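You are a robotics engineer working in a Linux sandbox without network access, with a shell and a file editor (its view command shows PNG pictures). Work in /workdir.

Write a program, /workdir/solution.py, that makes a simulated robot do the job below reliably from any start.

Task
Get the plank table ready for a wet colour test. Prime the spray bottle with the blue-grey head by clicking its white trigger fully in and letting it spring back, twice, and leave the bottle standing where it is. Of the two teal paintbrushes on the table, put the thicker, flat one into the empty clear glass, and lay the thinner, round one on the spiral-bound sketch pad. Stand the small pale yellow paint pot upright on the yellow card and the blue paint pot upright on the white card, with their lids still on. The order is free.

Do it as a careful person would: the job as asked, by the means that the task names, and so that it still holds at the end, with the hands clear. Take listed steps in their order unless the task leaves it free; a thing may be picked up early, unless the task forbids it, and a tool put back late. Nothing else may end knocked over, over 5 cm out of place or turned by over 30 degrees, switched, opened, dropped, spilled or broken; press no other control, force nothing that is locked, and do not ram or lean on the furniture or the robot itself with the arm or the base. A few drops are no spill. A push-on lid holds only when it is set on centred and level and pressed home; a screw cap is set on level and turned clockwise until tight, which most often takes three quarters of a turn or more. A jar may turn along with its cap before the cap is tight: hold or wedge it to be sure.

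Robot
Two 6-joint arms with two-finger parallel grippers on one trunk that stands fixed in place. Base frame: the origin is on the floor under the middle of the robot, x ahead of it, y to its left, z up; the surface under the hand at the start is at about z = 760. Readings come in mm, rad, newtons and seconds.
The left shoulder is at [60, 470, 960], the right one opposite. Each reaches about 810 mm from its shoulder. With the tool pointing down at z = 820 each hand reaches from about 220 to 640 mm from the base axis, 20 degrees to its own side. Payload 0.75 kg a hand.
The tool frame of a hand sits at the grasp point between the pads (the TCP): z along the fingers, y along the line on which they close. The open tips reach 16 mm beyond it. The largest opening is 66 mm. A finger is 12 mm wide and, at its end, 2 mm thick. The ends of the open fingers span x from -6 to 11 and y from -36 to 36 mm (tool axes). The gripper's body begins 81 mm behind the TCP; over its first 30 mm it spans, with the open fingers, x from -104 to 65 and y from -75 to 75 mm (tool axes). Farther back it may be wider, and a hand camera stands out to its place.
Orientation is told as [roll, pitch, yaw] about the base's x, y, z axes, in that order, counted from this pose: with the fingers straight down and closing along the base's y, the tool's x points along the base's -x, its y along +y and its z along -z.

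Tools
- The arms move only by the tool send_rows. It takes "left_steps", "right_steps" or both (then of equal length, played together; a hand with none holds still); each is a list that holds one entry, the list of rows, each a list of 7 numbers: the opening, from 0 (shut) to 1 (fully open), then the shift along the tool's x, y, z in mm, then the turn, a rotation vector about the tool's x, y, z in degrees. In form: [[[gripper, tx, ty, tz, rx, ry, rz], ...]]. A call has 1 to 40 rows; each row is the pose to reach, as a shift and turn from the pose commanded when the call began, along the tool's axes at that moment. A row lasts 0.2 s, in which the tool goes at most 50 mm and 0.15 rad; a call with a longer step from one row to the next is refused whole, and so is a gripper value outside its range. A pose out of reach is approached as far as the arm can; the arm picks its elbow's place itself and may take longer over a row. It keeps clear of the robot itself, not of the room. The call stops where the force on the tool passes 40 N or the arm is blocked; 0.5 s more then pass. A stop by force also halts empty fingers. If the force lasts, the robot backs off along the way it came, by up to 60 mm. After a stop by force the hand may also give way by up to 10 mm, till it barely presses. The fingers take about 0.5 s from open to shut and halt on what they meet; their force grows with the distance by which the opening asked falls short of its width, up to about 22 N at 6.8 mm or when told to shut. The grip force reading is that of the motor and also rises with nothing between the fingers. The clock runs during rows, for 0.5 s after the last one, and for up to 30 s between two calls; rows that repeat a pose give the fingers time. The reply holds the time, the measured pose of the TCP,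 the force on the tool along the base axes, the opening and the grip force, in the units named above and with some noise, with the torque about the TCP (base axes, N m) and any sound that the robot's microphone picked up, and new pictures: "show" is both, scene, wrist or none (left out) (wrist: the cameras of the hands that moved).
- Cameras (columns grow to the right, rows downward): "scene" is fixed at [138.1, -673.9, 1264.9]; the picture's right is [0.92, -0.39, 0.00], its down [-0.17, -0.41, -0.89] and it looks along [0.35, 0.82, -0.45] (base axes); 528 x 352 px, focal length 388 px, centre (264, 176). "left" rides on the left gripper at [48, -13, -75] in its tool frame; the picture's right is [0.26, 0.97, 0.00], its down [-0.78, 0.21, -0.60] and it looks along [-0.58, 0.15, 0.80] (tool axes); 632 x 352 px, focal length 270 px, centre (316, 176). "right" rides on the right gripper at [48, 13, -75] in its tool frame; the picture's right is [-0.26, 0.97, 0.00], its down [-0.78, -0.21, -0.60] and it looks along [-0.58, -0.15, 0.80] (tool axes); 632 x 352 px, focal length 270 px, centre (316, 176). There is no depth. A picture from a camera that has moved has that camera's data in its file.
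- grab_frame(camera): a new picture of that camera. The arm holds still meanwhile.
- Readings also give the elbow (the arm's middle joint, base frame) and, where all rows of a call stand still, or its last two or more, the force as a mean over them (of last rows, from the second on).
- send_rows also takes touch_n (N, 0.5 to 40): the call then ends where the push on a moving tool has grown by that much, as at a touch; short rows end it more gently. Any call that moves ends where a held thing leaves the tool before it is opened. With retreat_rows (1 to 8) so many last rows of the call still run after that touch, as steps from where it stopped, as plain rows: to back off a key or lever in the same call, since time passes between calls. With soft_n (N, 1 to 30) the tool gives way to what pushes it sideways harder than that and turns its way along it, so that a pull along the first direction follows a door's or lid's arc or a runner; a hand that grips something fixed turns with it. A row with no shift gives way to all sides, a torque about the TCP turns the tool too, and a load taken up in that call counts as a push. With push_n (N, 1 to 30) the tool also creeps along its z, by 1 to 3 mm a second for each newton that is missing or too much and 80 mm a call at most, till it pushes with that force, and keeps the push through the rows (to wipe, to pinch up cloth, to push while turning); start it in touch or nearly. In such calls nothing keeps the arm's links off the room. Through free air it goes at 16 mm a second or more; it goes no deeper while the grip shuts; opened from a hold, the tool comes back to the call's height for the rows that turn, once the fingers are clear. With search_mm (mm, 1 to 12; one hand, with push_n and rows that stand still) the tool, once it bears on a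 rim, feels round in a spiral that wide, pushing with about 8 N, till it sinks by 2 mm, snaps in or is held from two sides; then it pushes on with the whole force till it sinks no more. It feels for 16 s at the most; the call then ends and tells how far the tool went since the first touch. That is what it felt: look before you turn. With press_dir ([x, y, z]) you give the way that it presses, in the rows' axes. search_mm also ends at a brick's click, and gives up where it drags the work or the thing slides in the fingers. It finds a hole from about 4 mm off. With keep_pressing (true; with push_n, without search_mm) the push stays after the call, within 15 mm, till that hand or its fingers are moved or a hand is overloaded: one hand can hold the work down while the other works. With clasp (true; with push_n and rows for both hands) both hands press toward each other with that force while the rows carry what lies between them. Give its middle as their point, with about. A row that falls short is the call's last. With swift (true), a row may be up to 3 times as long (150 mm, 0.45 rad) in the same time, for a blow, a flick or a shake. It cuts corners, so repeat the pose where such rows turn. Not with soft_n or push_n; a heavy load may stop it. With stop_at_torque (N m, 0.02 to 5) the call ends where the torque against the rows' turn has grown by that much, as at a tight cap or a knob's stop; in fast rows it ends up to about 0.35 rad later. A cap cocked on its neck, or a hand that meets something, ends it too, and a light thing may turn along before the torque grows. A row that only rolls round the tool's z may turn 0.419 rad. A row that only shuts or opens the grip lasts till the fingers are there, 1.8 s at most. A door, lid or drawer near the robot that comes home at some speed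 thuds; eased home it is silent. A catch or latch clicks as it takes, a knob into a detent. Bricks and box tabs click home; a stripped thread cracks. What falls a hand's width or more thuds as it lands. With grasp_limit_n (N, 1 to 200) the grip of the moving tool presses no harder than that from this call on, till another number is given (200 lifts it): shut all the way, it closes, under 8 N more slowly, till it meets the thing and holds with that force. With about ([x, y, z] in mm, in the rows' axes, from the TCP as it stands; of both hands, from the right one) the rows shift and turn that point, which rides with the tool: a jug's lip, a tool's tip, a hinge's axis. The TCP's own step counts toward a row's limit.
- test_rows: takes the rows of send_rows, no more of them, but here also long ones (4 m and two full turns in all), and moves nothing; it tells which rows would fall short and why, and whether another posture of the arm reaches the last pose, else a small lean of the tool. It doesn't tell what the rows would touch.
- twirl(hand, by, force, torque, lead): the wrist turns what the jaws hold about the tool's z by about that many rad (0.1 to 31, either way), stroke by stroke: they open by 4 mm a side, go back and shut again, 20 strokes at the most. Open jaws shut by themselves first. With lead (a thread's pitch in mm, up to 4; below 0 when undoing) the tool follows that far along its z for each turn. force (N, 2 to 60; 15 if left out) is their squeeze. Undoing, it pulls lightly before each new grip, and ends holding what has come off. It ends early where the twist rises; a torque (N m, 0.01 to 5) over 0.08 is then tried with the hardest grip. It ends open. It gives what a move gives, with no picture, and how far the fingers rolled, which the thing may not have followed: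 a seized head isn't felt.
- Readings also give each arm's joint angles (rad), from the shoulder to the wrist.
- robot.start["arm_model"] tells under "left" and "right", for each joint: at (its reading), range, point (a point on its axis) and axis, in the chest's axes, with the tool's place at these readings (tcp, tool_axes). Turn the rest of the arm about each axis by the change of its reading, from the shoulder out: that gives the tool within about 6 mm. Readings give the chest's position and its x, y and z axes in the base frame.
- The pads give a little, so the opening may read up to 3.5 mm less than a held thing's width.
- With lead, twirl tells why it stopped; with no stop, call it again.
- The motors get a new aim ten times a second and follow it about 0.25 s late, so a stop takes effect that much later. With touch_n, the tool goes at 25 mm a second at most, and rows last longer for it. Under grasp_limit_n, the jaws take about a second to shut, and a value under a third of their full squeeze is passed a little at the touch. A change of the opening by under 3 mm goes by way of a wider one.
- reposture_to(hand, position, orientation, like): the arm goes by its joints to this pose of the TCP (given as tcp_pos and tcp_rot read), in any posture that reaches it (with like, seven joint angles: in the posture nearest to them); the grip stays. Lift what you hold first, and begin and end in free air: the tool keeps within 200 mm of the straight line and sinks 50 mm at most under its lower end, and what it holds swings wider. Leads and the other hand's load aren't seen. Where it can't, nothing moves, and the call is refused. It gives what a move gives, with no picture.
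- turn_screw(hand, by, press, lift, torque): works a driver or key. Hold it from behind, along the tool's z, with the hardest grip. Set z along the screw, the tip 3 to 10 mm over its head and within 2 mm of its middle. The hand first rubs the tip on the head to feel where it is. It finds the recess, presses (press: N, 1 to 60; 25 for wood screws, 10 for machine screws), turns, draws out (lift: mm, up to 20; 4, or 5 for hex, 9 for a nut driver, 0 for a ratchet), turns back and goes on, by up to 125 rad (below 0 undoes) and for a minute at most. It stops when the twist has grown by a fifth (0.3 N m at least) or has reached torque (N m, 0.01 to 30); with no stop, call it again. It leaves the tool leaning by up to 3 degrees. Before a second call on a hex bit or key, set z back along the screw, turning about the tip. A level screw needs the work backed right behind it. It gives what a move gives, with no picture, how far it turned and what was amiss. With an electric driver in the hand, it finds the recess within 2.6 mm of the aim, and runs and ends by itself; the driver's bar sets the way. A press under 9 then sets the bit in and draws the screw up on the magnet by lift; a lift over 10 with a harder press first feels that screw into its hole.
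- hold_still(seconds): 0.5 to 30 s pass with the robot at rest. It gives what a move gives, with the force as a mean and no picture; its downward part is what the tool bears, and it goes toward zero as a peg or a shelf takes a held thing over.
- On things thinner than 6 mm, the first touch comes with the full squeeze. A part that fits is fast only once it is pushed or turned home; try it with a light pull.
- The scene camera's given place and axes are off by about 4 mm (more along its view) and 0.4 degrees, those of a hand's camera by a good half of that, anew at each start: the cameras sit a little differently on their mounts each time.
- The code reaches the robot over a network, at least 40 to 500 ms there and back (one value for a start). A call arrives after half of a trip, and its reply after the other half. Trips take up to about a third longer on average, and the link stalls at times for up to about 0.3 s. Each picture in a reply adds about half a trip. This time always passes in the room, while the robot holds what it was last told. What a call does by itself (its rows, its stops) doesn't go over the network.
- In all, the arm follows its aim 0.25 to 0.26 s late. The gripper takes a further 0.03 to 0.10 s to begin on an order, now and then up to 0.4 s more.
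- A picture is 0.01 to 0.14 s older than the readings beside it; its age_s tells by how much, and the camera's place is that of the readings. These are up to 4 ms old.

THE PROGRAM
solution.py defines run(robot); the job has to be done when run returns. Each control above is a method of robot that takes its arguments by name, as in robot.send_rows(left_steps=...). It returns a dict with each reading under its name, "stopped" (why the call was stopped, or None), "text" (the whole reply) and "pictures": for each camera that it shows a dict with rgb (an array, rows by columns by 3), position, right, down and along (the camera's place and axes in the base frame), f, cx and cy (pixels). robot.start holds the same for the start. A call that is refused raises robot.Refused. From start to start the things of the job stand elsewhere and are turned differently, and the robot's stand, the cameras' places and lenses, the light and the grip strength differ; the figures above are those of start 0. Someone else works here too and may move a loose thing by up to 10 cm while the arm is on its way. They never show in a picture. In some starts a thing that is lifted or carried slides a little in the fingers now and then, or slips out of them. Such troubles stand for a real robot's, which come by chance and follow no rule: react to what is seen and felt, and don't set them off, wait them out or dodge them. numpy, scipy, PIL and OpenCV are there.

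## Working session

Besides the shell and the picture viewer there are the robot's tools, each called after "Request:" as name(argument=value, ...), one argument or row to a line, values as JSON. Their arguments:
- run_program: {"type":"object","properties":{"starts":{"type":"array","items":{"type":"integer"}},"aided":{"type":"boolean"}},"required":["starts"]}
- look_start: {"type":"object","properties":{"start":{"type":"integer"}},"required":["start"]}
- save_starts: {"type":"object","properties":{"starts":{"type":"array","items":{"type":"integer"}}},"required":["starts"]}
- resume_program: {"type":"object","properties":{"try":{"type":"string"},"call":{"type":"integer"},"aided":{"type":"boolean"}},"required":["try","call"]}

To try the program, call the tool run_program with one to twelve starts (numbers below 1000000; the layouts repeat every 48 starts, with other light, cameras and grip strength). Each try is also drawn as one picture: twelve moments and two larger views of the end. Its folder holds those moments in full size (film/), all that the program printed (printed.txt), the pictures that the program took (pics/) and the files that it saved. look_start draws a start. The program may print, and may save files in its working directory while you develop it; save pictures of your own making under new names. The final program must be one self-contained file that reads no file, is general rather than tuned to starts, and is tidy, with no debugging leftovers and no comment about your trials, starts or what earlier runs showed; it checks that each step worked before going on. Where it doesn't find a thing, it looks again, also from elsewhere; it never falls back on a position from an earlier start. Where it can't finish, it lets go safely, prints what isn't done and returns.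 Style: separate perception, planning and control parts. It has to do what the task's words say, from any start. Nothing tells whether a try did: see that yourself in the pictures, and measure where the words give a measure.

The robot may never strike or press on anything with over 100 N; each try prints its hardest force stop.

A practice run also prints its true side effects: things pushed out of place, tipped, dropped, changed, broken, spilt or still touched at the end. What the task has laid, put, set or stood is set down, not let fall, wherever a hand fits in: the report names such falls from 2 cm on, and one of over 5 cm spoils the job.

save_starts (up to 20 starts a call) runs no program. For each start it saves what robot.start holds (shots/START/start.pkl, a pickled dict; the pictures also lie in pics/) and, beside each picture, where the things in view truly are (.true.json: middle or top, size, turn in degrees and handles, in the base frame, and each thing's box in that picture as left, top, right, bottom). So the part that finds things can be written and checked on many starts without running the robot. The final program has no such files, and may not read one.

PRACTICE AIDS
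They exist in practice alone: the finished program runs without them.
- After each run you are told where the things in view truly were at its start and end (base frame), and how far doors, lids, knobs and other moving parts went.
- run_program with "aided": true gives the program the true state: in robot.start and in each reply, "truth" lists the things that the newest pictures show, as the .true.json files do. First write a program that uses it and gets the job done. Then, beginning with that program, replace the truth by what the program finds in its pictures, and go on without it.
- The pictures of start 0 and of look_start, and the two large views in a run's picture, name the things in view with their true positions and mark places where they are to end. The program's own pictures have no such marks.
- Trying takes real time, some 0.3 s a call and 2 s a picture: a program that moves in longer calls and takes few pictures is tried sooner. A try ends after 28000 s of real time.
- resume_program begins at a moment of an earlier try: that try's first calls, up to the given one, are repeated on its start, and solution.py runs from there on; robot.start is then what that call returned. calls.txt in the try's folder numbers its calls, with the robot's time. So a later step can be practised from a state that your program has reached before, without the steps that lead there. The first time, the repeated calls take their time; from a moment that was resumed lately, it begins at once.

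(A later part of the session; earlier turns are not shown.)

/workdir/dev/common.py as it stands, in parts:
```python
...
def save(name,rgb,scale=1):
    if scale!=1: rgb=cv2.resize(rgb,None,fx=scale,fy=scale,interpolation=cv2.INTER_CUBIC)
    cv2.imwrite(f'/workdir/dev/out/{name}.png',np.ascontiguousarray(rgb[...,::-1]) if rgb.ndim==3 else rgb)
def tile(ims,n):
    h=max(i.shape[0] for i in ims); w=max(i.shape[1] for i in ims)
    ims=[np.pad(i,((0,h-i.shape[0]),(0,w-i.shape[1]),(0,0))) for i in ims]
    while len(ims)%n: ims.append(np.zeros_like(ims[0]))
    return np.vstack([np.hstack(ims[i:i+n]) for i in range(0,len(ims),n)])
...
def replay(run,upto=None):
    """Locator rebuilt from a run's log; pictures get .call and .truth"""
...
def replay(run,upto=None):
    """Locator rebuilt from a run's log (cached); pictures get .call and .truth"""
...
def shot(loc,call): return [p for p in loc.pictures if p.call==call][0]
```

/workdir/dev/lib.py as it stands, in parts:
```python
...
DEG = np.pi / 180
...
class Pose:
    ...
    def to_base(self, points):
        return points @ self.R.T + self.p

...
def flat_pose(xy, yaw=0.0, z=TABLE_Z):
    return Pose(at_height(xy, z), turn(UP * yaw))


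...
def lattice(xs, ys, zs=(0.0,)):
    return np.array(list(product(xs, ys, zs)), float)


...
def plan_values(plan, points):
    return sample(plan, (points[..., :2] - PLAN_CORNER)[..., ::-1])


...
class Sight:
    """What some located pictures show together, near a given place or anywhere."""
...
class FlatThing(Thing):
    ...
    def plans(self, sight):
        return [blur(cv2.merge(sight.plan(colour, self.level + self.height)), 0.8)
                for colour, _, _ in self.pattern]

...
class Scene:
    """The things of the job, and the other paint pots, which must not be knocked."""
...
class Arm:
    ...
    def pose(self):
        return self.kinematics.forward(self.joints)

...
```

```bash
cd /workdir; cat src/p2_locate.py; cat dev/common.py dev/dbg.py dev/mk.sh
```

```text
# ======================================================================================
# Perception: where the hands truly are
# ======================================================================================

FINGER_TIP = np.array([2.0, 0.0, 16.0])
# The outline of an open finger's dark inner face near its end, in the tool frame.
FINGER_FACE = np.array([[18.4, 29.9, -16.0], [7.9, 33.3, 14.8], [-2.5, 33.4, 15.2],
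                        [-11.7, 35.5, -16.0]])
# Outlines of the two fingers in the left hand's picture, open and shut.
FINGER_OUTLINES = np.array([
    [[[227, 95], [227, 121], [112, 352], [-200, 352], [-150, 110], [0, 98], [100, 97]],
     [[322, 118], [322, 142], [322, 352], [80, 352], [135, 170], [175, 148], [205, 150]]],
    [[[407, 139], [394, 159], [422, 352], [800, 352], [760, 250], [600, 220], [560, 212]],
     [[322, 118], [322, 142], [322, 352], [560, 352], [552, 245], [520, 216], [435, 188]]]],
    float)


def blur(image, sigma):
    return cv2.GaussianBlur(np.asarray(image, np.float32), (0, 0), sigma)


def grow(mask, pixels):
    """Widens a mask, or shrinks it for a negative number of pixels."""
    disc = cv2.getStructuringElement(cv2.MORPH_ELLIPSE, (2 * abs(pixels) + 1,) * 2)
    return (cv2.dilate if pixels > 0 else cv2.erode)(mask.astype(np.uint8), disc) > 0


def sample(image, pixels):
    """The image's values at any array of pixels; zero outside."""
    flat = np.clip(pixels, -1e4, 1e4).reshape(-1, 2).astype(np.float32)
    sheet = np.vstack([flat, np.zeros((-len(flat) % 256, 2), np.float32)]).reshape(-1, 256, 2)
    values = cv2.remap(np.asarray(image, np.float32), sheet, None, cv2.INTER_LINEAR)
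    return values.reshape(-1, *image.shape[2:])[:len(flat)].reshape(pixels.shape[:-1]
                                                                    + image.shape[2:])


def climb(score, start, steps, halvings=4):
    """A local maximum of score, by steps along each parameter that get ever finer."""
    best, steps = np.array(start, float), np.array(steps, float)
    best_score = score(best)
    for _ in range(halvings + 1):
        for _ in range(12):
            trials = [best + sign * step for step in np.diag(steps) if step.any()
                      for sign in (1, -1)]
            scores = [score(trial) for trial in trials]
            if max(scores) <= best_score:
                break
            best, best_score = trials[int(np.argmax(scores))], max(scores)
        steps /= 2
    return best, best_score


class Picture:
    """A camera's picture; pose has the picture's right, down and along as its axes."""

    def __init__(self, data):
        self.rgb = np.asarray(data["rgb"])
        self.focal = data["f"]
        self.centre = np.array([data["cx"], data["cy"]]) - 0.5
        axes = np.column_stack([data["right"], data["down"], data["along"]])
        self.pose = Pose(np.array(data["position"], float), Rotation.from_matrix(axes).as_matrix())
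        self.free = np.ones(self.rgb.shape[:2], bool)

    def project(self, points, pose=None):
        local = (pose or self.pose).to_local(points)
        depth = local[..., 2:]
        pixels = self.focal * local[..., :2] / np.maximum(depth, 1.0) + self.centre
        return np.where(depth > 1.0, pixels, -1e4)

    def rays(self, pixels):
        return at_height((pixels - self.centre) / self.focal, 1.0) @ self.pose.R.T

    def on_plane(self, pixels, z):
        rays = self.rays(pixels)
        return self.pose.p + rays * (z - self.pose.p[2]) / np.minimum(rays[..., 2:], -1e-3)

    def sees(self, points):
        return sample(self.free, self.project(points)) > 0.99

    def from_above(self, image, z=TABLE_Z):
        """The image as a plan of the level plane at height z."""
        local = np.column_stack([self.pose.R[1], self.pose.R[0],
                                 self.pose.to_local(at_height(PLAN_CORNER, z))])
        lens = np.array([[self.focal, 0, self.centre[0]], [0, self.focal, self.centre[1]],
                         [0, 0, 1]])
        plan = cv2.warpPerspective(np.asarray(image, np.float32), lens @ local, PLAN_SHAPE[::-1],
                                   flags=cv2.INTER_LINEAR | cv2.WARP_INVERSE_MAP)
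        plan[local[2, 0] * PLAN_COLUMNS + local[2, 1] * PLAN_ROWS + local[2, 2] < 10] = 0
        return plan


# Plans have a pixel a millimetre, with rows along x and columns along y.
PLAN_CORNER = np.array([220.0, -620.0])
PLAN_SHAPE = (700, 1200)
PLAN_ROWS, PLAN_COLUMNS = np.indices(PLAN_SHAPE, np.float32)


def plan_distance(point):
    x, y = point[:2] - PLAN_CORNER
    return cv2.magnitude(PLAN_ROWS - np.float32(x), PLAN_COLUMNS - np.float32(y))


class HandPicture(Picture):
    """A hand camera's picture, with the joint readings it was taken at."""

    def __init__(self, data, model, joints, free):
        super().__init__(data)
        self.model, self.joints, self.free = model, joints, free
        self.pose = model.camera(joints)
        self.grain = self.grain_pose = self.has_grain = self.wood_colour = None

    def flatten_grain(self, wood):
        """Keeps a plan of the wood's grain, as the present pose has it."""
        height = self.pose.p[2] - TABLE_Z
        shade = np.log(cv2.cvtColor(self.rgb, cv2.COLOR_RGB2GRAY) + np.float32(10))
        shade = self.from_above(blur(shade, np.clip(0.4 * self.focal / height, 0.3, 1.5)))
        known = (self.from_above(wood & self.free) > 0.99) & (
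            plan_distance(self.pose.p) < min(450, 2.6 * height))
        known = known.astype(np.float32)
        level = cv2.blur(shade * known, (15, 15)) / (cv2.blur(known, (15, 15)) + 1e-3)
        self.grain = ((blur(shade, 0.9) - level) * known).astype(np.float16)
        self.has_grain = cv2.blur(known, (2 * PATCH + 1,) * 2) > 0.93
        self.grain_pose = self.pose


class HandModel:
    """How a hand and its camera truly lie for given joint readings.

    The parameters are the joints' zero errors, the give of four joints under gravity, and a
    turn of the camera about the finger tips.
    """

    SPREAD = np.array([1.5, 1.5, 2.0, 3.0, 3.0, 3.0, 0.08, 0.12, 0.5, 0.5, 0.2, 0.2, 0.2]) * DEG
    PLAY = np.array([0.1, 0.08, 0.1, 0.15, 0.15, 0.15]) * DEG

    def __init__(self, hand, start):
        self.hand = hand
        chest = Pose(np.round(start["chest position"]), np.eye(3))
        told = start["arm_model"][hand]
        self.kinematics = Kinematics(told, chest)
        joints = np.array(told["at"])[Kinematics.MOVING_JOINTS] * self.kinematics.signs
        self.lens = Picture(start["pictures"][hand])
        self.told_mount = self.kinematics.forward(joints).inverse() @ self.lens.pose
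        self.mount = self.told_mount
        self.parameters = np.zeros(len(self.SPREAD))
        self.last_seen, self.last_play = joints, np.zeros(6)

    def free_pixels(self, opening, balls):
        """The part of the picture that the fingers and balls in the tool frame leave free."""
        share = opening / FULL_OPENING
        hidden = np.zeros(self.lens.free.shape, np.uint8)
        for outline in share * FINGER_OUTLINES[:, 0] + (1 - share) * FINGER_OUTLINES[:, 1]:
            cv2.fillPoly(hidden, [np.int32(outline)], 1)
        hidden = hidden if self.hand == "left" else hidden[:, ::-1].copy()
        for *centre, radius in balls:
            pixels = self.lens.project(centre + radius * BALL, self.camera_in_tool())
            if np.abs(pixels).max() < 3000:
                cv2.fillConvexPoly(hidden, cv2.convexHull(np.int32(pixels)), 1)
        return ~grow(hidden, 9)

    def true_joints(self, joints):
        give = self.parameters[6:10] * self.kinematics.gravity_load(joints)[1:5]
        return joints + self.parameters[:6] + np.r_[0.0, give, 0.0]

    def reading_error(self, joints):
        """True less read joint angles, with the play seen in the last picture if near."""
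        nearness = np.exp(-(norm(joints - self.last_seen) / 0.6) ** 2)
        return self.true_joints(joints) - joints + nearness * self.last_play

    def note_play(self, picture):
        expected, slope, covariance = self.linearised(picture.joints)
        self.last_seen = picture.joints
        self.last_play = self.PLAY ** 2 * (
            slope[:, :6].T @ np.linalg.solve(covariance, picture.pose.minus(expected)))

    def camera_in_tool(self):
        return Pose(FINGER_TIP, turn(self.parameters[10:])) @ self.mount.shifted(-FINGER_TIP)

    def camera(self, joints):
        return self.kinematics.forward(self.true_joints(joints)) @ self.camera_in_tool()

    def linearised(self, joints):
        """The camera's pose, its slope by the parameters, and its covariance from play."""
        true = self.true_joints(joints)
        tool = self.kinematics.forward(true)
        camera = tool @ self.camera_in_tool()
        by_joints = self.kinematics.jacobian(true, camera.p)
        by_give = by_joints[:, 1:5] * self.kinematics.gravity_load(joints)[1:5]
        by_mount = np.vstack([skew(tool.to_base(FINGER_TIP) - camera.p) @ tool.R, tool.R])
        covariance = (by_joints * self.PLAY ** 2) @ by_joints.T + np.diag(
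            [0.2 ** 2] * 3 + [(0.02 * DEG) ** 2] * 3)
        return camera, np.hstack([by_joints, by_give, by_mount]), covariance

    def fit_mount(self, pictures):
        """Shifts the camera on its mount till the open fingers' edges fit the pictures."""
        shade = blur(np.median([picture.rgb[..., 0] for picture in pictures], axis=0), 0.8)
        shares = np.linspace(0.1, 0.9, 14)[:, None, None]
        edge = (1 - shares) * FINGER_FACE[:-1] + shares * FINGER_FACE[1:]
        outward = np.cross(Y_AXIS, unit(np.diff(FINGER_FACE, axis=0)))
        sides = np.array([edge + 0.5 * outward, edge - 0.5 * outward])
        sides = np.stack([sides, sides * [1, -1, 1]], axis=1)
        axes = np.array([*self.told_mount.R.T[:2], unit(FINGER_TIP - self.told_mount.p)])

        def score(shift):
            outside, inside = sample(
                shade, pictures[0].project(sides, self.told_mount.shifted(shift @ axes)))
            return np.tanh((outside - inside) / 60).mean()

        across = np.arange(-5.6, 5.7, 0.7)
        rough = max(np.array(list(product(across, across, range(-10, 11, 2)))), key=score)
        self.mount = self.told_mount.shifted(climb(score, rough, [0.3, 0.3, 1.0])[0] @ axes)


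PATCH = 13


def match_grain(first, second, reach, region):
    """Pixels of two pictures that show the same spots of wood, or None."""
    spots = first.has_grain & second.has_grain & region
    edge = PATCH + reach
    spots[:edge] = spots[-edge:] = spots[:, :edge] = spots[:, -edge:] = False
    spots = np.argwhere(spots[::9, ::9]) * 9
    pairs = []
    for i, j in spots[np.linspace(0, len(spots) - 1, min(len(spots), 110)).astype(int)]:
        patch = first.grain[i - PATCH:i + PATCH + 1, j - PATCH:j + PATCH + 1]
        window = second.grain[i - edge:i + edge + 1, j - edge:j + edge + 1]
        fit = cv2.matchTemplate(np.float32(window), np.float32(patch), cv2.TM_CCOEFF_NORMED)
        a, b = np.unravel_index(fit.argmax(), fit.shape)
        if fit[a, b] < 0.72 or min(a, b) == 0 or max(a, b) == 2 * reach:
            continue
        w = fit[a - 1:a + 2, b - 1:b + 2].astype(float)
        mixed = (w[0, 2] + w[2, 0] - w[0, 0] - w[2, 2]) / 4
        curvature = np.array([[2 * w[1, 1] - w[0, 1] - w[2, 1], mixed],
                              [mixed, 2 * w[1, 1] - w[1, 0] - w[1, 2]]])
        if np.linalg.eigvalsh(curvature)[0] > 0.008:
            fine = np.linalg.solve(curvature, [w[2, 1] - w[0, 1], w[1, 2] - w[1, 0]]) / 2
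            pairs.append([[i, j], [i + a - reach + fine[0], j + b - reach + fine[1]]])
    if len(pairs) < 8:
        return None
    pairs = np.array(pairs) + PLAN_CORNER
    _, agree = cv2.estimateAffine2D(pairs[:, 0].copy(), pairs[:, 1].copy(),
                                    ransacReprojThreshold=0.8 + 0.08 * reach)
    if agree is None or agree.sum() < 8:
        return None
    pairs = at_height(pairs[agree.ravel() > 0], TABLE_Z)
    return (first.project(pairs[:, 0], first.grain_pose),
            second.project(pairs[:, 1], second.grain_pose))


class Locator:
    """Finds the true pose of every hand picture and, with them, each hand's model.

    Spots of grain that two pictures share must fall on the same spot of the table, and each
    picture must lie near where its hand's model puts it.
    """

    MATCH_NOISE = 0.5

    def __init__(self, start):
        self.models = {hand: HandModel(hand, start) for hand in HANDS}
        self.pictures = []
        self.links = {}
        self.table = np.ones(PLAN_SHAPE, bool)
        self.wood_colour = {}

    def calibrate(self, pictures):
        """Begins with overlapping pictures from high above, taken with open fingers."""
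        self.pictures = list(pictures)
        for hand, model in self.models.items():
            own = [picture for picture in pictures if picture.model is model]
            model.fit_mount(own)
            self.wood_colour[hand] = self.usual_colour(own)
        for reach, across in ((24, False), (10, False), (34, True), (6, True)):
            for picture in pictures:
                picture.flatten_grain(self.wood(picture))
            self.links = {}
            for first, second in product(range(len(pictures)), repeat=2):
                same_hand = pictures[first].model is pictures[second].model
                if first < second and (same_hand or across):
                    self.link(first, second, min(reach, 8) if across and same_hand else reach)
            self.adjust(6, lenience=reach / 4)
        self.outline_table()
        for picture in pictures:
            self.measure_wood(picture)

    def add(self, picture):
        """Locates a further picture by the earlier ones; tells whether any of them matched."""
        index = len(self.pictures)
        self.pictures.append(picture)
        for reach in (12, 4):
            picture.flatten_grain(self.wood(picture))
            shown = (picture.has_grain & self.table)[::6, ::6]
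            shared = [np.sum(other.has_grain[::6, ::6] & shown) for other in self.pictures[:-1]]
            linked = 0
            for other in np.argsort(shared)[::-1][:8]:
                if shared[other] > 8 and linked < 4:
                    linked += self.link(other, index, reach)
            before = picture.pose
            self.adjust(3, lenience=reach / 4)
            if norm(picture.pose.minus(before) * [1, 1, 1, 200, 200, 200]) < 1.0:
                break
        picture.model.note_play(picture)
        self.measure_wood(picture)
        return linked > 0

    @staticmethod
    def usual_colour(pictures):
        middle = at_height(np.mgrid[420:760:6, -260:260:6].reshape(2, -1).T, TABLE_Z)
        return np.median(np.vstack([sample(p.rgb, p.project(middle[p.sees(middle)]))
                                    for p in pictures]), axis=0)

    def wood(self, picture):
        colour = np.log((blur(picture.rgb, 2) + 8) / (self.wood_colour[picture.model.hand] + 8))
        shade = colour.mean(axis=2, keepdims=True)
        return grow((norm(colour - shade) < 0.17) & (shade[..., 0] < 0.62), -2)

    def measure_wood(self, picture):
        """The colour of the nearby wood, by which the picture's other colours are judged."""
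        spots = at_height(np.argwhere(self.table[::5, ::5]) * 5 + PLAN_CORNER, TABLE_Z)
        pixels = picture.project(spots[norm(spots - picture.pose.p) < 520])
        pixels = pixels[sample(self.wood(picture) & picture.free, pixels) > 0.99]
        picture.wood_colour = (np.median(sample(picture.rgb, pixels), axis=0) if len(pixels) > 60
                               else self.wood_colour[picture.model.hand])

    def link(self, first, second, reach):
        pixels = match_grain(self.pictures[first], self.pictures[second], reach, self.table)
        if pixels is not None:
            self.links[first, second] = pixels
        return pixels is not None

    def outline_table(self):
        spots = []
        for (first, second), pixels in self.links.items():
            a, b = (self.pictures[i].on_plane(p, TABLE_Z) for i, p in zip((first, second), pixels))
            spots.append(a[norm(a - b) < 0.6, :2] - PLAN_CORNER)
        spots = np.vstack(spots)
        spots = spots[KDTree(spots).query_ball_point(spots, 30, return_length=True) >= 12]
        table = np.zeros(PLAN_SHAPE, np.uint8)
        cv2.fillConvexPoly(table, cv2.convexHull(np.int32(spots[:, ::-1])), 1)
        self.table = table > 0

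    def adjust(self, rounds, lenience):
        """Gauss-Newton over all poses and both models, with outliers weighed down."""
        size = len(HandModel.SPREAD)
        first_model = 6 * len(self.pictures)
        slots = {hand: first_model + size * k + np.arange(size) for k, hand in enumerate(HANDS)}
        for tolerance in np.geomspace(max(lenience, 0.5), 0.5, rounds):
            normal = np.zeros((first_model + 2 * size,) * 2)
            gradient = np.zeros(len(normal))

            def include(slot, slope, weighted_slope, residual):
                normal[np.ix_(slot, slot)] += weighted_slope.T @ slope
                gradient[slot] += weighted_slope.T @ residual

            for hand, model in self.models.items():
                include(slots[hand], np.eye(size), np.diag(model.SPREAD ** -2), model.parameters)
            for i, picture in enumerate(self.pictures):
                expected, by_model, covariance = picture.model.linearised(picture.joints)
                slope = np.hstack([np.eye(6), -by_model])
                include(np.r_[6 * i:6 * i + 6, slots[picture.model.hand]], slope,
                        np.linalg.solve(covariance, slope), picture.pose.minus(expected))
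            for (i, j), pixels in self.links.items():
                pair = self.pictures[i], self.pictures[j]
                a, b = (picture.on_plane(p, TABLE_Z) for picture, p in zip(pair, pixels))
                slope = np.hstack([self.spot_slope(pair[0], (a + b) / 2),
                                   -self.spot_slope(pair[1], (a + b) / 2)])
                weight = self.MATCH_NOISE ** -2 / (1 + (norm(a - b) / tolerance) ** 2)
                include(np.r_[6 * i:6 * i + 6, 6 * j:6 * j + 6], slope,
                        slope * np.repeat(weight, 2)[:, None], (a - b)[:, :2].ravel())
            step = -np.linalg.solve(normal, gradient)
            for i, picture in enumerate(self.pictures):
                picture.pose = picture.pose.plus(step[6 * i:6 * i + 6])
            for hand, model in self.models.items():
                model.parameters = model.parameters + step[slots[hand]]

    @staticmethod
    def spot_slope(picture, spots):
        """How the spots seen on the table move as the picture's pose changes."""
        rays = spots - picture.pose.p
        onto_table = np.eye(3)[:2] - (rays[:, :2] / rays[:, 2:])[:, :, None] * UP
        return np.concatenate([onto_table, -onto_table @ skew(rays)], axis=2).reshape(-1, 6)
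import pickle, json, numpy as np, cv2
def load(s):
    d=pickle.load(open(f'/workdir/shots/{s}/start.pkl','rb'))
    return d
def truth(s):
    out=[];seen=set()
    for c in ('scene','right','left'):
        for t in json.load(open(f'/workdir/shots/{s}/pics/000_{c}.true.json'))['things']:
            k=(t['name'],tuple(t['centre']))
            if k not in seen:
                seen.add(k); out.append(t)
    return out
def save(name,rgb,scale=1):
    if scale!=1: rgb=cv2.resize(rgb,None,fx=scale,fy=scale,interpolation=cv2.INTER_CUBIC)
    cv2.imwrite(f'/workdir/dev/out/{name}.png',np.ascontiguousarray(rgb[...,::-1]) if rgb.ndim==3 else rgb)
def tile(ims,n):
    h=max(i.shape[0] for i in ims); w=max(i.shape[1] for i in ims)
    ims=[np.pad(i,((0,h-i.shape[0]),(0,w-i.shape[1]),(0,0))) for i in ims]
    while len(ims)%n: ims.append(np.zeros_like(ims[0]))
    return np.vstack([np.hstack(ims[i:i+n]) for i in range(0,len(ims),n)])
def log(run):
    L,N=pickle.load(open(f'/workdir/runs/{run}/log.pkl','rb'))
    for _,_,r in L:
        for p in (r.get('pictures') or {}).values(): p['rgb']=cv2.imdecode(p['rgb'],1)
    return L,N
SURV=[0,1,3,5,6,8,9,10,13,14,19,25]
np.set_printoptions(precision=1,suppress=True,linewidth=200)
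def replay(run,upto=None):
    """Locator rebuilt from a run's log; pictures get .call and .truth"""
    import lib
    L,N=log(run); loc=lib.Locator(L[0][2]); P=[]; last=L[0][2]
    for i,(n,kw,r) in enumerate(L[:upto]):
        if 'left_opening' in r: last=r
        if n=='grab_frame' and kw['camera']!='scene':
            h=kw['camera']; p=lib.HandPicture(r['pictures'][h],loc.models[h],last[h+"_opening"],lib.NO_BALLS); p.call=i; p.truth=r.get('truth'); P.append(p)
            if len(P)==12: loc.calibrate(P)
            elif len(P)>12: loc.add(p)
    return loc,L,N
def replay(run,upto=None):
    """Locator rebuilt from a run's log (cached); pictures get .call and .truth"""
    import lib,os
    L,N=log(run); f=f'/workdir/dev/out/rp_{run}.pkl'
    if os.path.exists(f): return pickle.load(open(f,'rb')),L,N
    loc=lib.Locator(L[0][2]); P=[]
    for i,_,h,op,load,q in [n for n in N if n[1]=='shot']:
        r=L[i][2]; p=lib.HandPicture(r['pictures'][h],loc.models[h],q,loc.models[h].free_pixels(op,load)); p.call=i; p.truth=r.get('truth'); P.append(p)
        if len(P)==12: loc.calibrate(P)
        elif len(P)>12: loc.add(p)
    for p in loc.pictures: p.grain=p.has_grain=None
    pickle.dump(loc,open(f,'wb')); return loc,L,N
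def shot(loc,call): return [p for p in loc.pictures if p.call==call][0]


# ---- development only ----
import pickle as _pickle, traceback as _tb, time as _time
_LOG = []
class _Spy:
    def __init__(s, robot):
        s._r = robot; s.start = robot.start; s.Refused = robot.Refused
        _LOG.append(('start', {}, robot.start))
    def __getattr__(s, name):
        f = getattr(s._r, name)
        def g(**kw):
            r = f(**kw); _LOG.append((name, kw, r))
            if r.get('stopped') or r.get('heard'):
                dbg('!! t=%s stopped=%s heard=%s' % (r.get('time_s'), r.get('stopped'), r.get('heard')))
            return r
        return g
_NOTES = []
_DBG = open('dbg.txt', 'w')
def note(*a):
    _NOTES.append((len(_LOG) - 1,) + a)
def dbg(*a):
    np.set_printoptions(precision=1, suppress=True, linewidth=200)
    print('[%d]' % (len(_LOG) - 1), *a, file=_DBG, flush=True)
_run = run
def run(robot):
    try:
        _run(_Spy(robot))
    except Exception:
        print(_tb.format_exc()[-500:])
    finally:
        out = []
        for n, kw, r in _LOG:
            r = dict(r)
            if r.get('pictures'):
                r['pictures'] = {c: dict(p, rgb=cv2.imencode('.png', p['rgb'])[1]) for c, p in r['pictures'].items()}
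            out.append((n, kw, r))
        _pickle.dump((out, _NOTES), open('log.pkl', 'wb'))
        print('cpu', round(_time.process_time(), 1))
#!/bin/bash
# builds dev/lib.py from the parts; with an argument also solution.py (dbg | final | an experiment file)
cd /workdir; cat src/p*.py > dev/lib.py
cat >> dev/lib.py <<'F'

def dbg(*a): print(*a)
def note(*a): pass
F
if [ "$1" = final ]; then cat src/p*.py | grep -v '^\s*\(dbg\|note\)(' > solution.py
elif [ "$1" = dbg ]; then cat src/p*.py dev/dbg.py > solution.py
elif [ -n "$1" ]; then cat src/p*.py dev/$1 dev/dbg.py > solution.py; fi
```

```bash
cd /workdir; cat src/p0_head.py src/p1_geometry.py; ls runs/008_start0 runs/008_start0/pics | head -80
```

```text
"""Gets the plank table ready for a wet colour test.

Parts, in this order:
  geometry    poses, the arms' kinematics and the sizes of the things
  perception  locating the hand cameras on the table's grain, and finding the things
  planning    viewing, gripping and placing poses that are in reach and keep clear
  control     moving the soft arms to true poses
  job         the five steps, each checked and repeated if need be

Lengths are in mm and angles in rad; places are in the base frame.
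"""
from dataclasses import dataclass, field
from itertools import product

import cv2
import numpy as np
from scipy import ndimage
from scipy.optimize import least_squares
from scipy.spatial import KDTree
from scipy.spatial.transform import Rotation


# ======================================================================================
# Geometry
# ======================================================================================

HANDS = ("left", "right")
X_AXIS, Y_AXIS, UP = np.eye(3)
DEG = np.pi / 180
TABLE_Z = 760.0
FULL_OPENING = 66.0
TOOL_DOWN = np.diag([-1.0, 1.0, -1.0])


def norm(v):
    return np.linalg.norm(v, axis=-1)


def unit(v):
    return v / np.maximum(norm(v), 1e-9)[..., None]


def wrap(angle, period=2 * np.pi):
    return (angle + period / 2) % period - period / 2


def heading(angle):
    return np.array([np.cos(angle), np.sin(angle), 0.0])


def azimuth(v):
    return np.arctan2(v[1], v[0])


def at_height(xy, z):
    xy = np.asarray(xy, float)[..., :2]
    return np.concatenate([xy, np.broadcast_to(z, xy.shape[:-1])[..., None]], axis=-1)


def turn(rotation_vector):
    return cv2.Rodrigues(np.asarray(rotation_vector, float))[0]


def turn_vector(rotation):
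    return Rotation.from_matrix(rotation).as_rotvec()


def skew(v):
    return np.cross(np.eye(3), np.asarray(v)[..., None, :])


def tool_rotation(roll=0.0, pitch=0.0, yaw=0.0):
    return turn(UP * yaw) @ turn(Y_AXIS * pitch) @ turn(X_AXIS * roll) @ TOOL_DOWN


@dataclass
class Pose:
    """A place p and the axes there, which are the columns of R."""
    p: np.ndarray
    R: np.ndarray

    def __matmul__(self, other):
        return Pose(self.p + self.R @ other.p, self.R @ other.R)

    def inverse(self):
        return Pose(-self.p @ self.R, self.R.T)

    def to_base(self, points):
        return points @ self.R.T + self.p

    def to_local(self, points):
        return (points - self.p) @ self.R

    def shifted(self, shift):
        return Pose(self.p + shift, self.R)

    def backed(self, distance):
        return self.shifted(-distance * self.R[:, 2])

    def plus(self, twist):
        return Pose(self.p + twist[:3], turn(twist[3:]) @ self.R)

    def minus(self, other):
        return np.r_[self.p - other.p, turn_vector(self.R @ other.R.T)]


def flat_pose(xy, yaw=0.0, z=TABLE_Z):
    return Pose(at_height(xy, z), turn(UP * yaw))


def circle(radius, z=0.0, count=16):
    return np.array([radius * heading(a) + z * UP for a in np.arange(count) * 2 * np.pi / count])


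def lattice(xs, ys, zs=(0.0,)):
    return np.array(list(product(xs, ys, zs)), float)


BALL = unit(np.delete(lattice(*[(-1, 0, 1)] * 3), 13, axis=0))


class Kinematics:
    """An arm with a turning base, two links and a three-joint wrist, sized from the model."""

    MOVING_JOINTS = [0, 1, 3, 4, 5, 6]
    FLANGE_TO_TOOL = np.array([[0.0, 0.0, 1.0], [0.0, 1.0, 0.0], [-1.0, 0.0, 0.0]])

    def __init__(self, model, chest):
        point, axis, at, limits = (np.array(model[key])[self.MOVING_JOINTS]
                                   for key in ("point", "axis", "at", "range"))
        shoulder, elbow, wrist, tcp = point[1], point[2], point[4], np.array(model["tcp"])
        self.signs = np.sign([axis[0, 2], 1, 1, axis[3] @ (wrist - elbow), 1,
                              axis[5] @ (tcp - wrist)])
        self.low, self.high = np.sort(limits * self.signs[:, None]).T
        self.shoulder = chest.to_base(shoulder)
        self.upper, self.fore, self.hand = norm(np.diff([shoulder, elbow, wrist, tcp], axis=0))
        ahead = heading(at[0] * self.signs[0]) @ (elbow - shoulder)
        self.upper_lean = np.arctan2(ahead, (elbow - shoulder)[2]) - at[1]

    def chain(self, q):
        """The joints' places and axes, and the tool's pose."""
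        base = turn(UP * q[0])
        lean = q[1] + self.upper_lean
        elbow = self.shoulder + self.upper * base @ [np.sin(lean), 0.0, np.cos(lean)]
        fore = base @ turn(Y_AXIS * (q[1] + q[2] - np.pi / 2))
        wrist = elbow + self.fore * fore[:, 0]
        flange = fore @ turn(X_AXIS * q[3]) @ turn(Y_AXIS * q[4])
        points = np.array([self.shoulder, self.shoulder, elbow, wrist, wrist, wrist])
        axes = np.array([UP, base[:, 1], base[:, 1], fore[:, 0], flange[:, 1], flange[:, 0]])
        tool = Pose(wrist + self.hand * flange[:, 0],
                    flange @ turn(X_AXIS * q[5]) @ self.FLANGE_TO_TOOL)
        return points, axes, tool

    def forward(self, q):
        return self.chain(q)[2]

    def jacobian(self, q, point):
        points, axes, _ = self.chain(q)
        return np.hstack([np.cross(axes, point - points), axes]).T

    def gravity_load(self, q):
        """Roughly the torque (N m) that the arm's weight puts on each joint."""
        points, axes, tool = self.chain(q)
        centres = np.array([points[1:3].mean(0), points[2:4].mean(0),
                            tool.to_base(np.array([-15.0, 0.0, -130.0]))])
        weights = np.array([[8, 8, 9], [8, 8, 9], [0, 8, 9], [0, 0, 9], [0, 0, 9], [0, 0, 9]])
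        levers = weights @ centres - weights.sum(1)[:, None] * points
        return np.sum(np.cross(levers, -UP) * axes, axis=1) / 1000

    def inverse(self, pose):
        """Joint angles with the elbow up and the wrist bent forward; None if too far."""
        to_wrist = pose.p - self.hand * pose.R[:, 2] - self.shoulder
        span = norm(to_wrist)
        if not 100 < span < self.upper + self.fore:
            return None
        swing = azimuth(to_wrist)
        bend = np.arccos((span ** 2 - self.upper ** 2 - self.fore ** 2)
                         / (2 * self.upper * self.fore))
        lean = (np.arctan2(norm(to_wrist[:2]), to_wrist[2])
                - np.arcsin(self.fore * np.sin(bend) / span))
        fore = turn(UP * swing) @ turn(Y_AXIS * (lean + bend - np.pi / 2))
        m = fore.T @ pose.R @ self.FLANGE_TO_TOOL.T
        return np.array([swing, lean - self.upper_lean, bend + self.upper_lean,
                         np.arctan2(m[1, 0], -m[2, 0]), np.arccos(np.clip(m[0, 0], -1, 1)),
                         np.arctan2(m[0, 1], m[0, 2])])
runs/008_start0:
calls.txt
dbg.txt
film
film.png
log.pkl
pics
printed.txt
solution.py

runs/008_start0/pics:
000_left.json
000_left.png
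000_right.json
000_right.png
000_scene.json
000_scene.png
006_left.json
006_left.png
007_right.json
007_right.png
010_left.json
010_left.png
011_right.json
011_right.png
013_left.json
013_left.png
014_right.json
014_right.png
017_left.json
017_left.png
018_right.json
018_right.png
020_left.json
020_left.png
021_right.json
021_right.png
024_left.json
024_left.png
025_right.json
025_right.png
029_left.json
029_left.png
035_left.json
035_left.png
038_left.json
038_left.png
057_left.json
057_left.png
060_left.json
060_left.png
062_left.json
062_left.png
071_left.json
071_left.png
079_left.json
079_left.png
086_right.json
086_right.png
088_right.json
088_right.png
096_right.json
096_right.png
104_right.json
104_right.png
107_right.json
107_right.png
110_right.json
110_right.png
113_right.json
113_right.png
125_right.json
125_right.png
136_right.json
136_right.png
142_left.json
142_left.png
144_left.json
144_left.png
147_left.json
```

```bash
cd /workdir; cat > dev/t1.py <<'E'
import sys; sys.path.insert(0,'dev')
from common import *; import lib; from lib import *
loc,L,N=replay('008_start0')
ims=[]
for c in (112,114,117):
    p=shot(loc,c); im=p.rgb.copy(); im[~p.free]=im[~p.free]//2+np.uint8([60,0,0]); ims.append(im)
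b=Scene().flat_brush
for c in (112,114,119):
    s=Sight([shot(loc,c)],loc.table,np.array([371,258,760.])); pl=b.plans(s); pose=flat_pose([371.2,258],270*DEG)
    cuts = pose.to_base(lattice(range(-30, 20, 5), range(-12, 13)).reshape(10, 25, 3))
    print(c,plan_values(pl[0],cuts).mean(axis=2).sum(axis=1))
    print(plan_values(pl[0],cuts)[5].T)
save('a',tile(ims,2))
E
python dev/t1.py
```

```text
112 [ 9.9 10.1 10.1 10.4 10.   9.7  9.7  9.   9.4  8.9]
[[-1.  -1.  -1.  -1.  -1.  -1.  -0.8 -0.2  0.6  0.9  0.8  0.6  0.8  0.9  1.   0.9  0.7  0.1 -0.5 -0.8 -0.9 -1.  -1.  -1.  -1. ]
 [ 1.   1.   1.   1.   1.   1.   1.   1.   1.   1.   1.   1.   1.   1.   1.   1.   1.   1.   1.   1.   1.   1.   1.   1.   1. ]]
114 [ 9.9  9.8 10.3 10.4  9.4  8.9  9.1  8.7  9.1  8.8]
[[-1.  -1.  -1.  -1.  -1.  -1.  -0.9 -0.3  0.6  0.9  0.5  0.1  0.4  0.8  1.   1.   0.7  0.2 -0.5 -0.8 -0.9 -1.  -1.  -1.  -1. ]
 [ 1.   1.   1.   1.   1.   1.   1.   1.   1.   1.   1.   1.   1.   1.   1.   1.   1.   1.   1.   1.   1.   1.   1.   1.   1. ]]
119 [ 9.8  9.8 10.  10.1  9.5  9.4  9.6  8.9  9.1  9. ]
[[-1.  -1.  -1.  -1.  -1.  -1.  -0.8 -0.2  0.6  0.9  0.8  0.7  0.8  0.9  1.   0.9  0.5 -0.1 -0.6 -0.9 -1.  -1.  -1.  -1.  -1. ]
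 [ 1.   1.   1.   1.   1.   1.   1.   1.   1.   1.   1.   1.   1.   1.   1.   1.   1.   1.   1.   1.   1.   1.   1.   1.   1. ]]
```

View /workdir/dev/out/a.png

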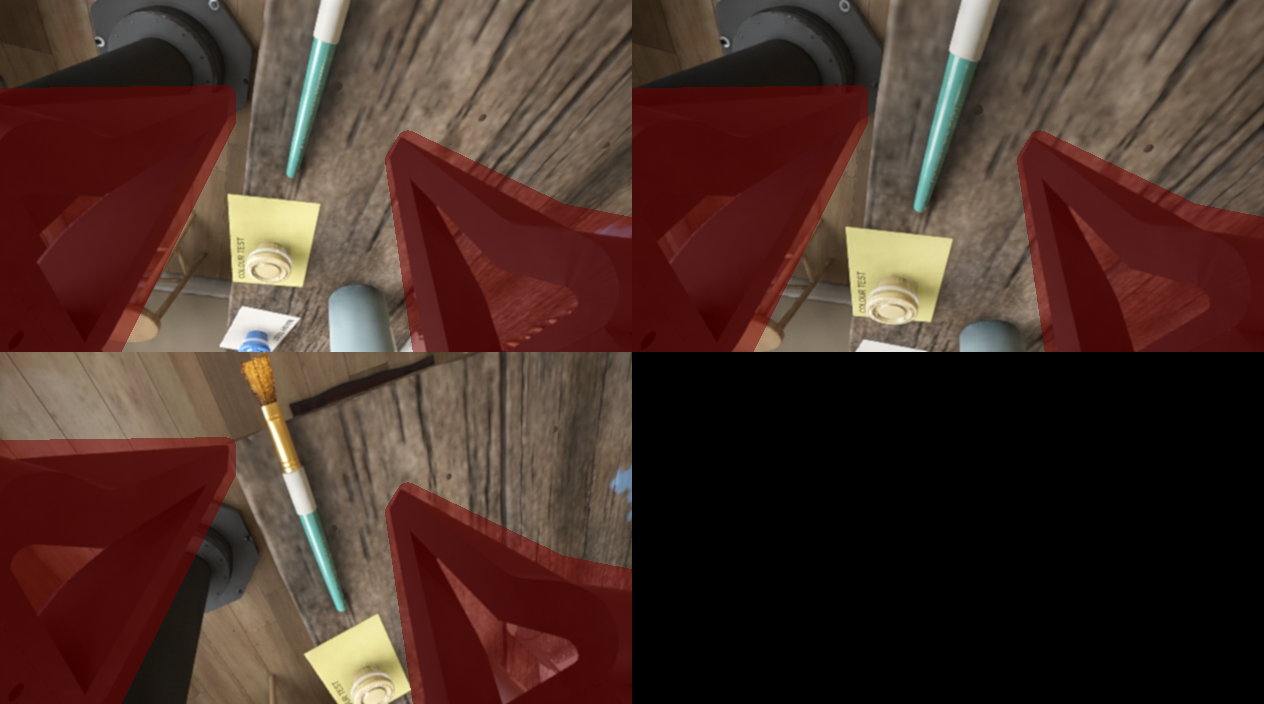

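```bash
cd /workdir; grep -v "look \|  flat \| lid \|bottle \[" runs/008_start8/dbg.txt | cut -c1-170; grep -n "pressed\|!!\|at bottle" runs/008_start0/dbg.txt
```

```text
[3]   move left [ 327.8  310.5 1032.6] err [-2.2  0.5 -2.4] open 65.9
[3]   move right [ 331.  -310.4 1031.4] err [ 1.  -0.4 -3.6] open 65.9
[6]   move left [ 333.5  182.4 1027.5] err [-1.5  2.4 -7.5] open 65.9
[6]   move right [ 332.9 -179.5 1029.3] err [-2.1  0.5 -5.7] open 65.9
[9]   move left [ 442.1  174.  1034.6] err [ 2.1 -1.  -0.4] open 65.9
[9]   move right [ 438.5 -173.6 1034. ] err [-1.5  1.4 -1. ] open 65.9
[12]   move left [ 538.2  199.5 1027. ] err [-1.8 -0.5 -3. ] open 65.9
[12]   move right [ 544.1 -201.5 1029.3] err [ 4.1 -1.5 -0.7] open 65.9
[15]   move left [ 520.4  321.8 1010.5] err [ 0.4  1.8 -9.5] open 65.9
[15]   move right [ 518.  -319.6 1013.3] err [-2.   0.4 -6.7] open 65.9
[18]   move left [ 430.4  308.6 1012.8] err [ 0.4 -1.4  2.8] open 65.9
[18]   move right [ 431.1 -311.7 1009.6] err [ 1.1 -1.7 -0.4] open 65.9
[20]       rims [([597.0, 216.0], 0.39), ([624.0, -390.0], 0.19), ([495.0, 71.0], 0.19)]
[20] survey [('spray bottle', [481.0, 88.0, 760.0]), ('glass', [597.0, 216.0, 760.0]), ('sketch pad', [642.0, -121.0, 760.0]), ('yellow card', [419.0, 352.0, 760.0]), ('w
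[20] ===== prime the spray bottle twice
[20] view ['spray bottle'] left 1.4
[21]   move right [ 340.1 -519.8 1055.6] err [0.1 0.2 5.6] open 65.9
[22]   move left [425.5 103.9 999.3] err [ 0.  -1.1  4.1] open 65.9
[23]   found spray bottle (array([482.5,  87.9, 760. ]), 90, 'moved', array([ 1.1, -0.2,  0. ]))
[26]   move left [413.4 100.1 935.4] err [-0.4 -0.4 -1. ] open 65.9
[27]   found spray bottle (array([483. ,  89.1, 760. ]), 91, 'moved', array([0.5, 1.2, 0. ]))
[28]   move left [448.3 103.1 925.8] err [-0.9  0.1 -1.9] open 65.9
[29]   found spray bottle (array([482.8,  89.2, 760. ]), 90, 'moved', array([-0.2,  0.1,  0. ]))
[30]   move left [463.  104.3 924.3] err [ 0.4  0.3 -0.1] open 65.9
[31]   move left [472.7 104.1 922.1] err [ 0.3 -0.3  0.1] open 65.9
[33] !! t=79.2 stopped=None heard=click
[33]   pressed 50.1 20.5 1
[37] !! t=87.4 stopped=None heard=click
[37]   pressed 49.7 15.3 1
[40]   move left [415.1 101.2 934.8] err [ 1.  -1.  -1.6] open 66.1
[40] view ['spray bottle'] left 1.8
[41]   move left [ 430.3   77.5 1062.7] err [0.7 1.2 0.3] open 66.1
[42]   found spray bottle (array([482.2,  85.8, 760. ]), 88, 'moved', array([-0.5, -3.5,  0. ]))
[42] ===== check True
[42] ===== stand the yellow pot on the yellow card
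[42] pick yellow pot left 0.3
[44]   move left [447.5 248.  850. ] err [0.7 1.1 0.5] open 66.1
[45]   found yellow pot (array([448., 252., 760.]), 0, 'moved', array([0., 3., 0.]))
[46]   move left [443.2 250.4 810.7] err [-3.5  0.5 -2.8] open 66.1
[47]   found yellow pot (array([448., 252., 760.]), 0, 'moved', array([0., 0., 0.]))
[48]   move left [447.4 250.6 785.2] err [0.7 0.8 0.7] open 66.1
[49]   move left [444.6 251.5 777.2] err [-2.2  1.7 -2.3] open 66.1
[50]   grasped 38.1 [ 0.2 -2.4  2.4]
[51] !! t=125.9 stopped=None heard=pop
[51]   move left [447.3 249.9 812. ] err [0.5 0.1 0.5] open 38.1
[52]   move left [422.7 347.1 815.5] err [ 4.3 -2.1  6.4] open 38.1
[53]       stays yellow card 0.93 0.47
[54]   move left [416.3 350.3 781.7] err [-2.1  1.  -1.4] open 38.1
[55]   move left [416.5 349.4 781. ] err [-1.9  0.2 -2.1] open 38.1
[56]   move left [417.1 347.3 781.6] err [-1.3 -2.  -1.5] open 38.1
[57]   move left [418.3 348.2 783.1] err [-0.  -1.1 -0. ] open 38.1
[58]   move left [418.4 349.4 777.8] err [0.  0.2 1.7] open 38.1
[58]   set down [0.  0.2 0.7] 38.1
[59] !! t=142.9 stopped=None heard=snap
[60]   move left [416.7 348.8 847.2] err [-1.8 -0.2 -0.7] open 66.0
[60] view ['yellow pot', 'yellow card'] left 1.6
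[62]   move left [439.  308.1 845. ] err [ 0.2  2.  -1. ] open 66.0
[63]   found yellow card (array([418.2, 353.8, 760. ]), 170, 'moved', array([-0.5,  2.2,  0. ]))
[63]   found yellow pot (array([418., 348., 760.]), 0, 'moved', array([-0.8, -3.5,  0. ]))
[63] ===== check True
[63] ===== stand the blue pot on the white card
[63] pick blue pot right 0.9
[66]   move left [ 338.5  520.7 1052. ] err [-1.5  0.7  2. ] open 66.0
[68]   move right [454.3 -48.2 847.6] err [-1.1  0.5 -0.7] open 65.9
[69]   found blue pot (array([468., -40., 760.]), 0, 'moved', array([1., 2., 0.]))
[70]   move right [463.  -44.4 813.1] err [ 0.1 -1.5 -0.1] open 65.9
[71]   found blue pot (array([468., -40., 760.]), 0, 'moved', array([0., 0., 0.]))
[72]   move right [467.4 -39.2 786. ] err [-0.7  0.7  1.2] open 65.9
[73]   move right [468.3 -39.  780.2] err [-0.8  0.4  0.3] open 65.9
[74]   grasped 40.2 [-1.6  1.3  0.4]
[75]   move right [464.6 -44.6 792.7] err [ -4.4  -5.2 -19.2] open 40.2
[76]   move right [381.7 -22.4 813.6] err [0.8 1.8 1.8] open 40.2
[77]       stays white card 0.87 0.42
[78]   move right [381.  -23.2 787.3] err [0.1 1.  1.4] open 40.2
[79]   move right [380.4 -23.2 780.5] err [-0.4  1.   1.6] open 40.2
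[79]   set down [-0.4  1.   0.6] 40.2
[81]   move right [368.6 -33.1 845.4] err [ 0.3 -1.7 -3.6] open 66.2
[81] view ['blue pot', 'white card'] right 1.6
[83]   move right [411.3 -14.6 852.8] err [ 0.8  1.3 -0.4] open 66.2
[84]   found white card (array([378.2, -25.8, 760. ]), 108, 'moved', array([-0.2,  0. ,  0. ]))
[84]   found blue pot (array([379., -25., 760.]), 0, 'moved', array([0.5, 0.8, 0. ]))
[84] ===== check True
[84] ===== lay the round brush on the sketch pad
[84] pick round brush right 2.1
[86]   move right [ 364.  -141.4  838.3] err [1.  0.9 3. ] open 66.2
[87]   found round brush (array([ 460. , -170.8,  760. ]), -17, 'moved', array([ 2.8, -0.5,  0. ]))
[88]   move right [ 380.5 -149.6  801.1] err [-2.5 -1.7 -3. ] open 66.2
[89]   found round brush (array([ 457.2, -170. ,  760. ]), -16, 'moved', array([-2.8,  0.8,  0. ]))
[91]   move right [ 395.9 -150.6  780.7] err [1.7 1.  1.8] open 35.9
[92]   move right [ 394.9 -151.3  778.9] err [ 0.8  0.3 -0. ] open 35.9
[93]   move right [ 395. -152.  777.] err [-1.5  0.3  2.4] open 35.6
[94]   grasped 7.0 [-0.8  0.5 -2.4]
[95]   move right [ 395.2 -152.8  806.5] err [-1.3 -0.5 -0.1] open 7.0
[99]   move right [ 622.7 -145.   816.3] err [-1.3 -2.2 -4.8] open 7.0
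[100]       stays sketch pad 0.85 0.49
[101]   move right [ 623.8 -143.5  795.2] err [-0.1 -0.7  0.1] open 7.0
[102]   move right [ 623.4 -142.6  788.7] err [-0.6  0.3  0.6] open 7.0
[102]   set down [-0.6  0.3 -0.4] 7.0
[104]   move right [ 596.9 -168.2  841.5] err [-5.   1.5 -8. ] open 35.9
[105] view ['round brush', 'sketch pad'] right 2.1
[107]   move right [ 568.1 -105.3  906.8] err [ 0.6  0.8 -5. ] open 65.8
[108]   found sketch pad (array([ 641. , -116.2,  760. ]), 96, 'moved', array([-0.5,  4.5,  0. ]))
[108]   found round brush (array([663.5, -93.2, 772. ]), 52, 'moved', array([-0.1, -0.3,  0. ]))
[108] ===== check True
[108] ===== put the flat brush into the glass
[108] pick flat brush left 2.0
[110]   move right [ 339.7 -522.  1054.5] err [-0.3 -2.   4.5] open 65.8
[112]   move left [620.2 324.1 844.1] err [-0.1 -0.9 -0. ] open 66.0
[113]   found flat brush (array([648., 308., 760.]), -32, 'moved', array([-1. ,  1.2,  0. ]))
[114]   move left [627.9 321.9 809.8] err [0.9 0.7 0.5] open 66.0
[115]   found flat brush (array([648. , 308.2, 760. ]), -32, 'moved', array([0. , 0.2, 0. ]))
[117]   move left [632.7 317.8 781. ] err [-0.7  0.4 -0.4] open 35.9
[118]   move left [635.7 317.  776.2] err [ 1.2  0.3 -0.3] open 35.9
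[119]   grasped 10.3 [-2.1  0.   0.8]
[120]   move left [628.4 317.6 790.2] err [ -6.2   0.9 -18.3] open 10.3
[123]   move left [595.9 188.4 962.7] err [-1.1 -0.4 -7.7] open 10.3
[124] view ['glass'] right 5.5
[126]   move right [ 502.6  -91.7 1078.8] err [-2.4 -2.3  0.1] open 65.8
[127]       rims [([596.0, 216.0], 0.43), ([654.0, 253.0], 0.2), ([653.0, 181.0], 0.19)]
[127]   found glass (array([596., 216., 760.]), 0, 'moved', array([-1.,  0.,  0.]))
[127]       aloft [-7.1  4.2 -1.9] 0.26
[127]   in hand 10.712619648794863
[129]   move right [ 340.8 -519.  1051.2] err [0.8 1.  1.2] open 65.8
[130]   move left [597.5 188.8 979.9] err [ 1.2 -0.7  2.8] open 10.3
[131] view ['glass'] right 5.5
[133]   move right [ 506.7  -89.1 1084.4] err [ 1.4  0.4 -0.8] open 65.8
[134]       rims [([596.0, 215.0], 0.48), ([566.0, 159.0], 0.19), ([654.0, 182.0], 0.19)]
[134]   found glass (array([596., 215., 760.]), 0, 'moved', array([ 0., -1.,  0.]))
[134]       aloft [ 1.1  3.5 -5.1] 0.17
[134]   in hand 9.678893350822573
[136]   move right [ 338.7 -519.7 1049.4] err [-1.3  0.3 -0.6] open 65.8
[137]   move left [596.2 194.7 975. ] err [-0.3  0.6 -0.3] open 10.3
[138] view ['glass'] right 5.5
[140]   move right [ 505.9  -88.8 1083.4] err [1.3 1.  0.1] open 65.8
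[141]       rims [([596.0, 216.0], 0.42), ([655.0, 182.0], 0.19), ([586.0, 278.0], 0.19)]
[141]   found glass (array([596., 216., 760.]), 0, 'moved', array([0., 1., 0.]))
[141]       aloft [-0.8  0.2 -0.2] 0.14
[141]   in hand 0.9402262178442664
[142]   move left [596.8 202.3 895.2] err [ 0.3 -1.9  2.9] open 10.3
[143]   move left [596.8 203.9 891.1] err [ 0.3 -0.4 -1.2] open 10.3
[144]   move left [597.2 205.1 889.2] err [0.7 0.1 3.9] open 10.3
[144]   set down [0.7 0.1 2.9] 10.3
[146]   move left [598.9 275.  882.7] err [1.4 0.2 0.4] open 36.3
[147]   move left [599.2 311.2 883.3] err [0.3 1.3 3.4] open 36.3
[148] view ['flat brush', 'glass'] left 2.1
[150]   move right [ 339.9 -521.  1051.3] err [-0.1 -1.   1.3] open 65.8
[152]   move left [ 579.5  272.2 1003.3] err [-0.3 -1.1  4.9] open 66.1
[153] view ['flat brush', 'glass'] left 2.1
[154]   move left [540.  266.2 909.4] err [-2.5 -0.5 -0.2] open 66.1
[155]       rims [([596.0, 216.0], 0.48), ([553.0, 235.0], 0.23), ([551.0, 300.0], 0.16)]
[155]   found glass (array([596., 216., 760.]), 0, 'moved', array([0., 0., 0.]))
[155]       aloft [263.8  32.5  22.9] 0.84
[155] ===== check True
[157]   move left [ 337.5  520.4 1056.1] err [-2.5  0.4  6.1] open 66.1
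60:[32]   at bottle [ 0.6 -1.4  1.2]
61:[34] !! t=83.9 stopped=None heard=click
62:[34]   pressed 50.5 15.0 1
63:[38] !! t=92.0 stopped=None heard=click
64:[38]   pressed 51.0 13.1 1
```

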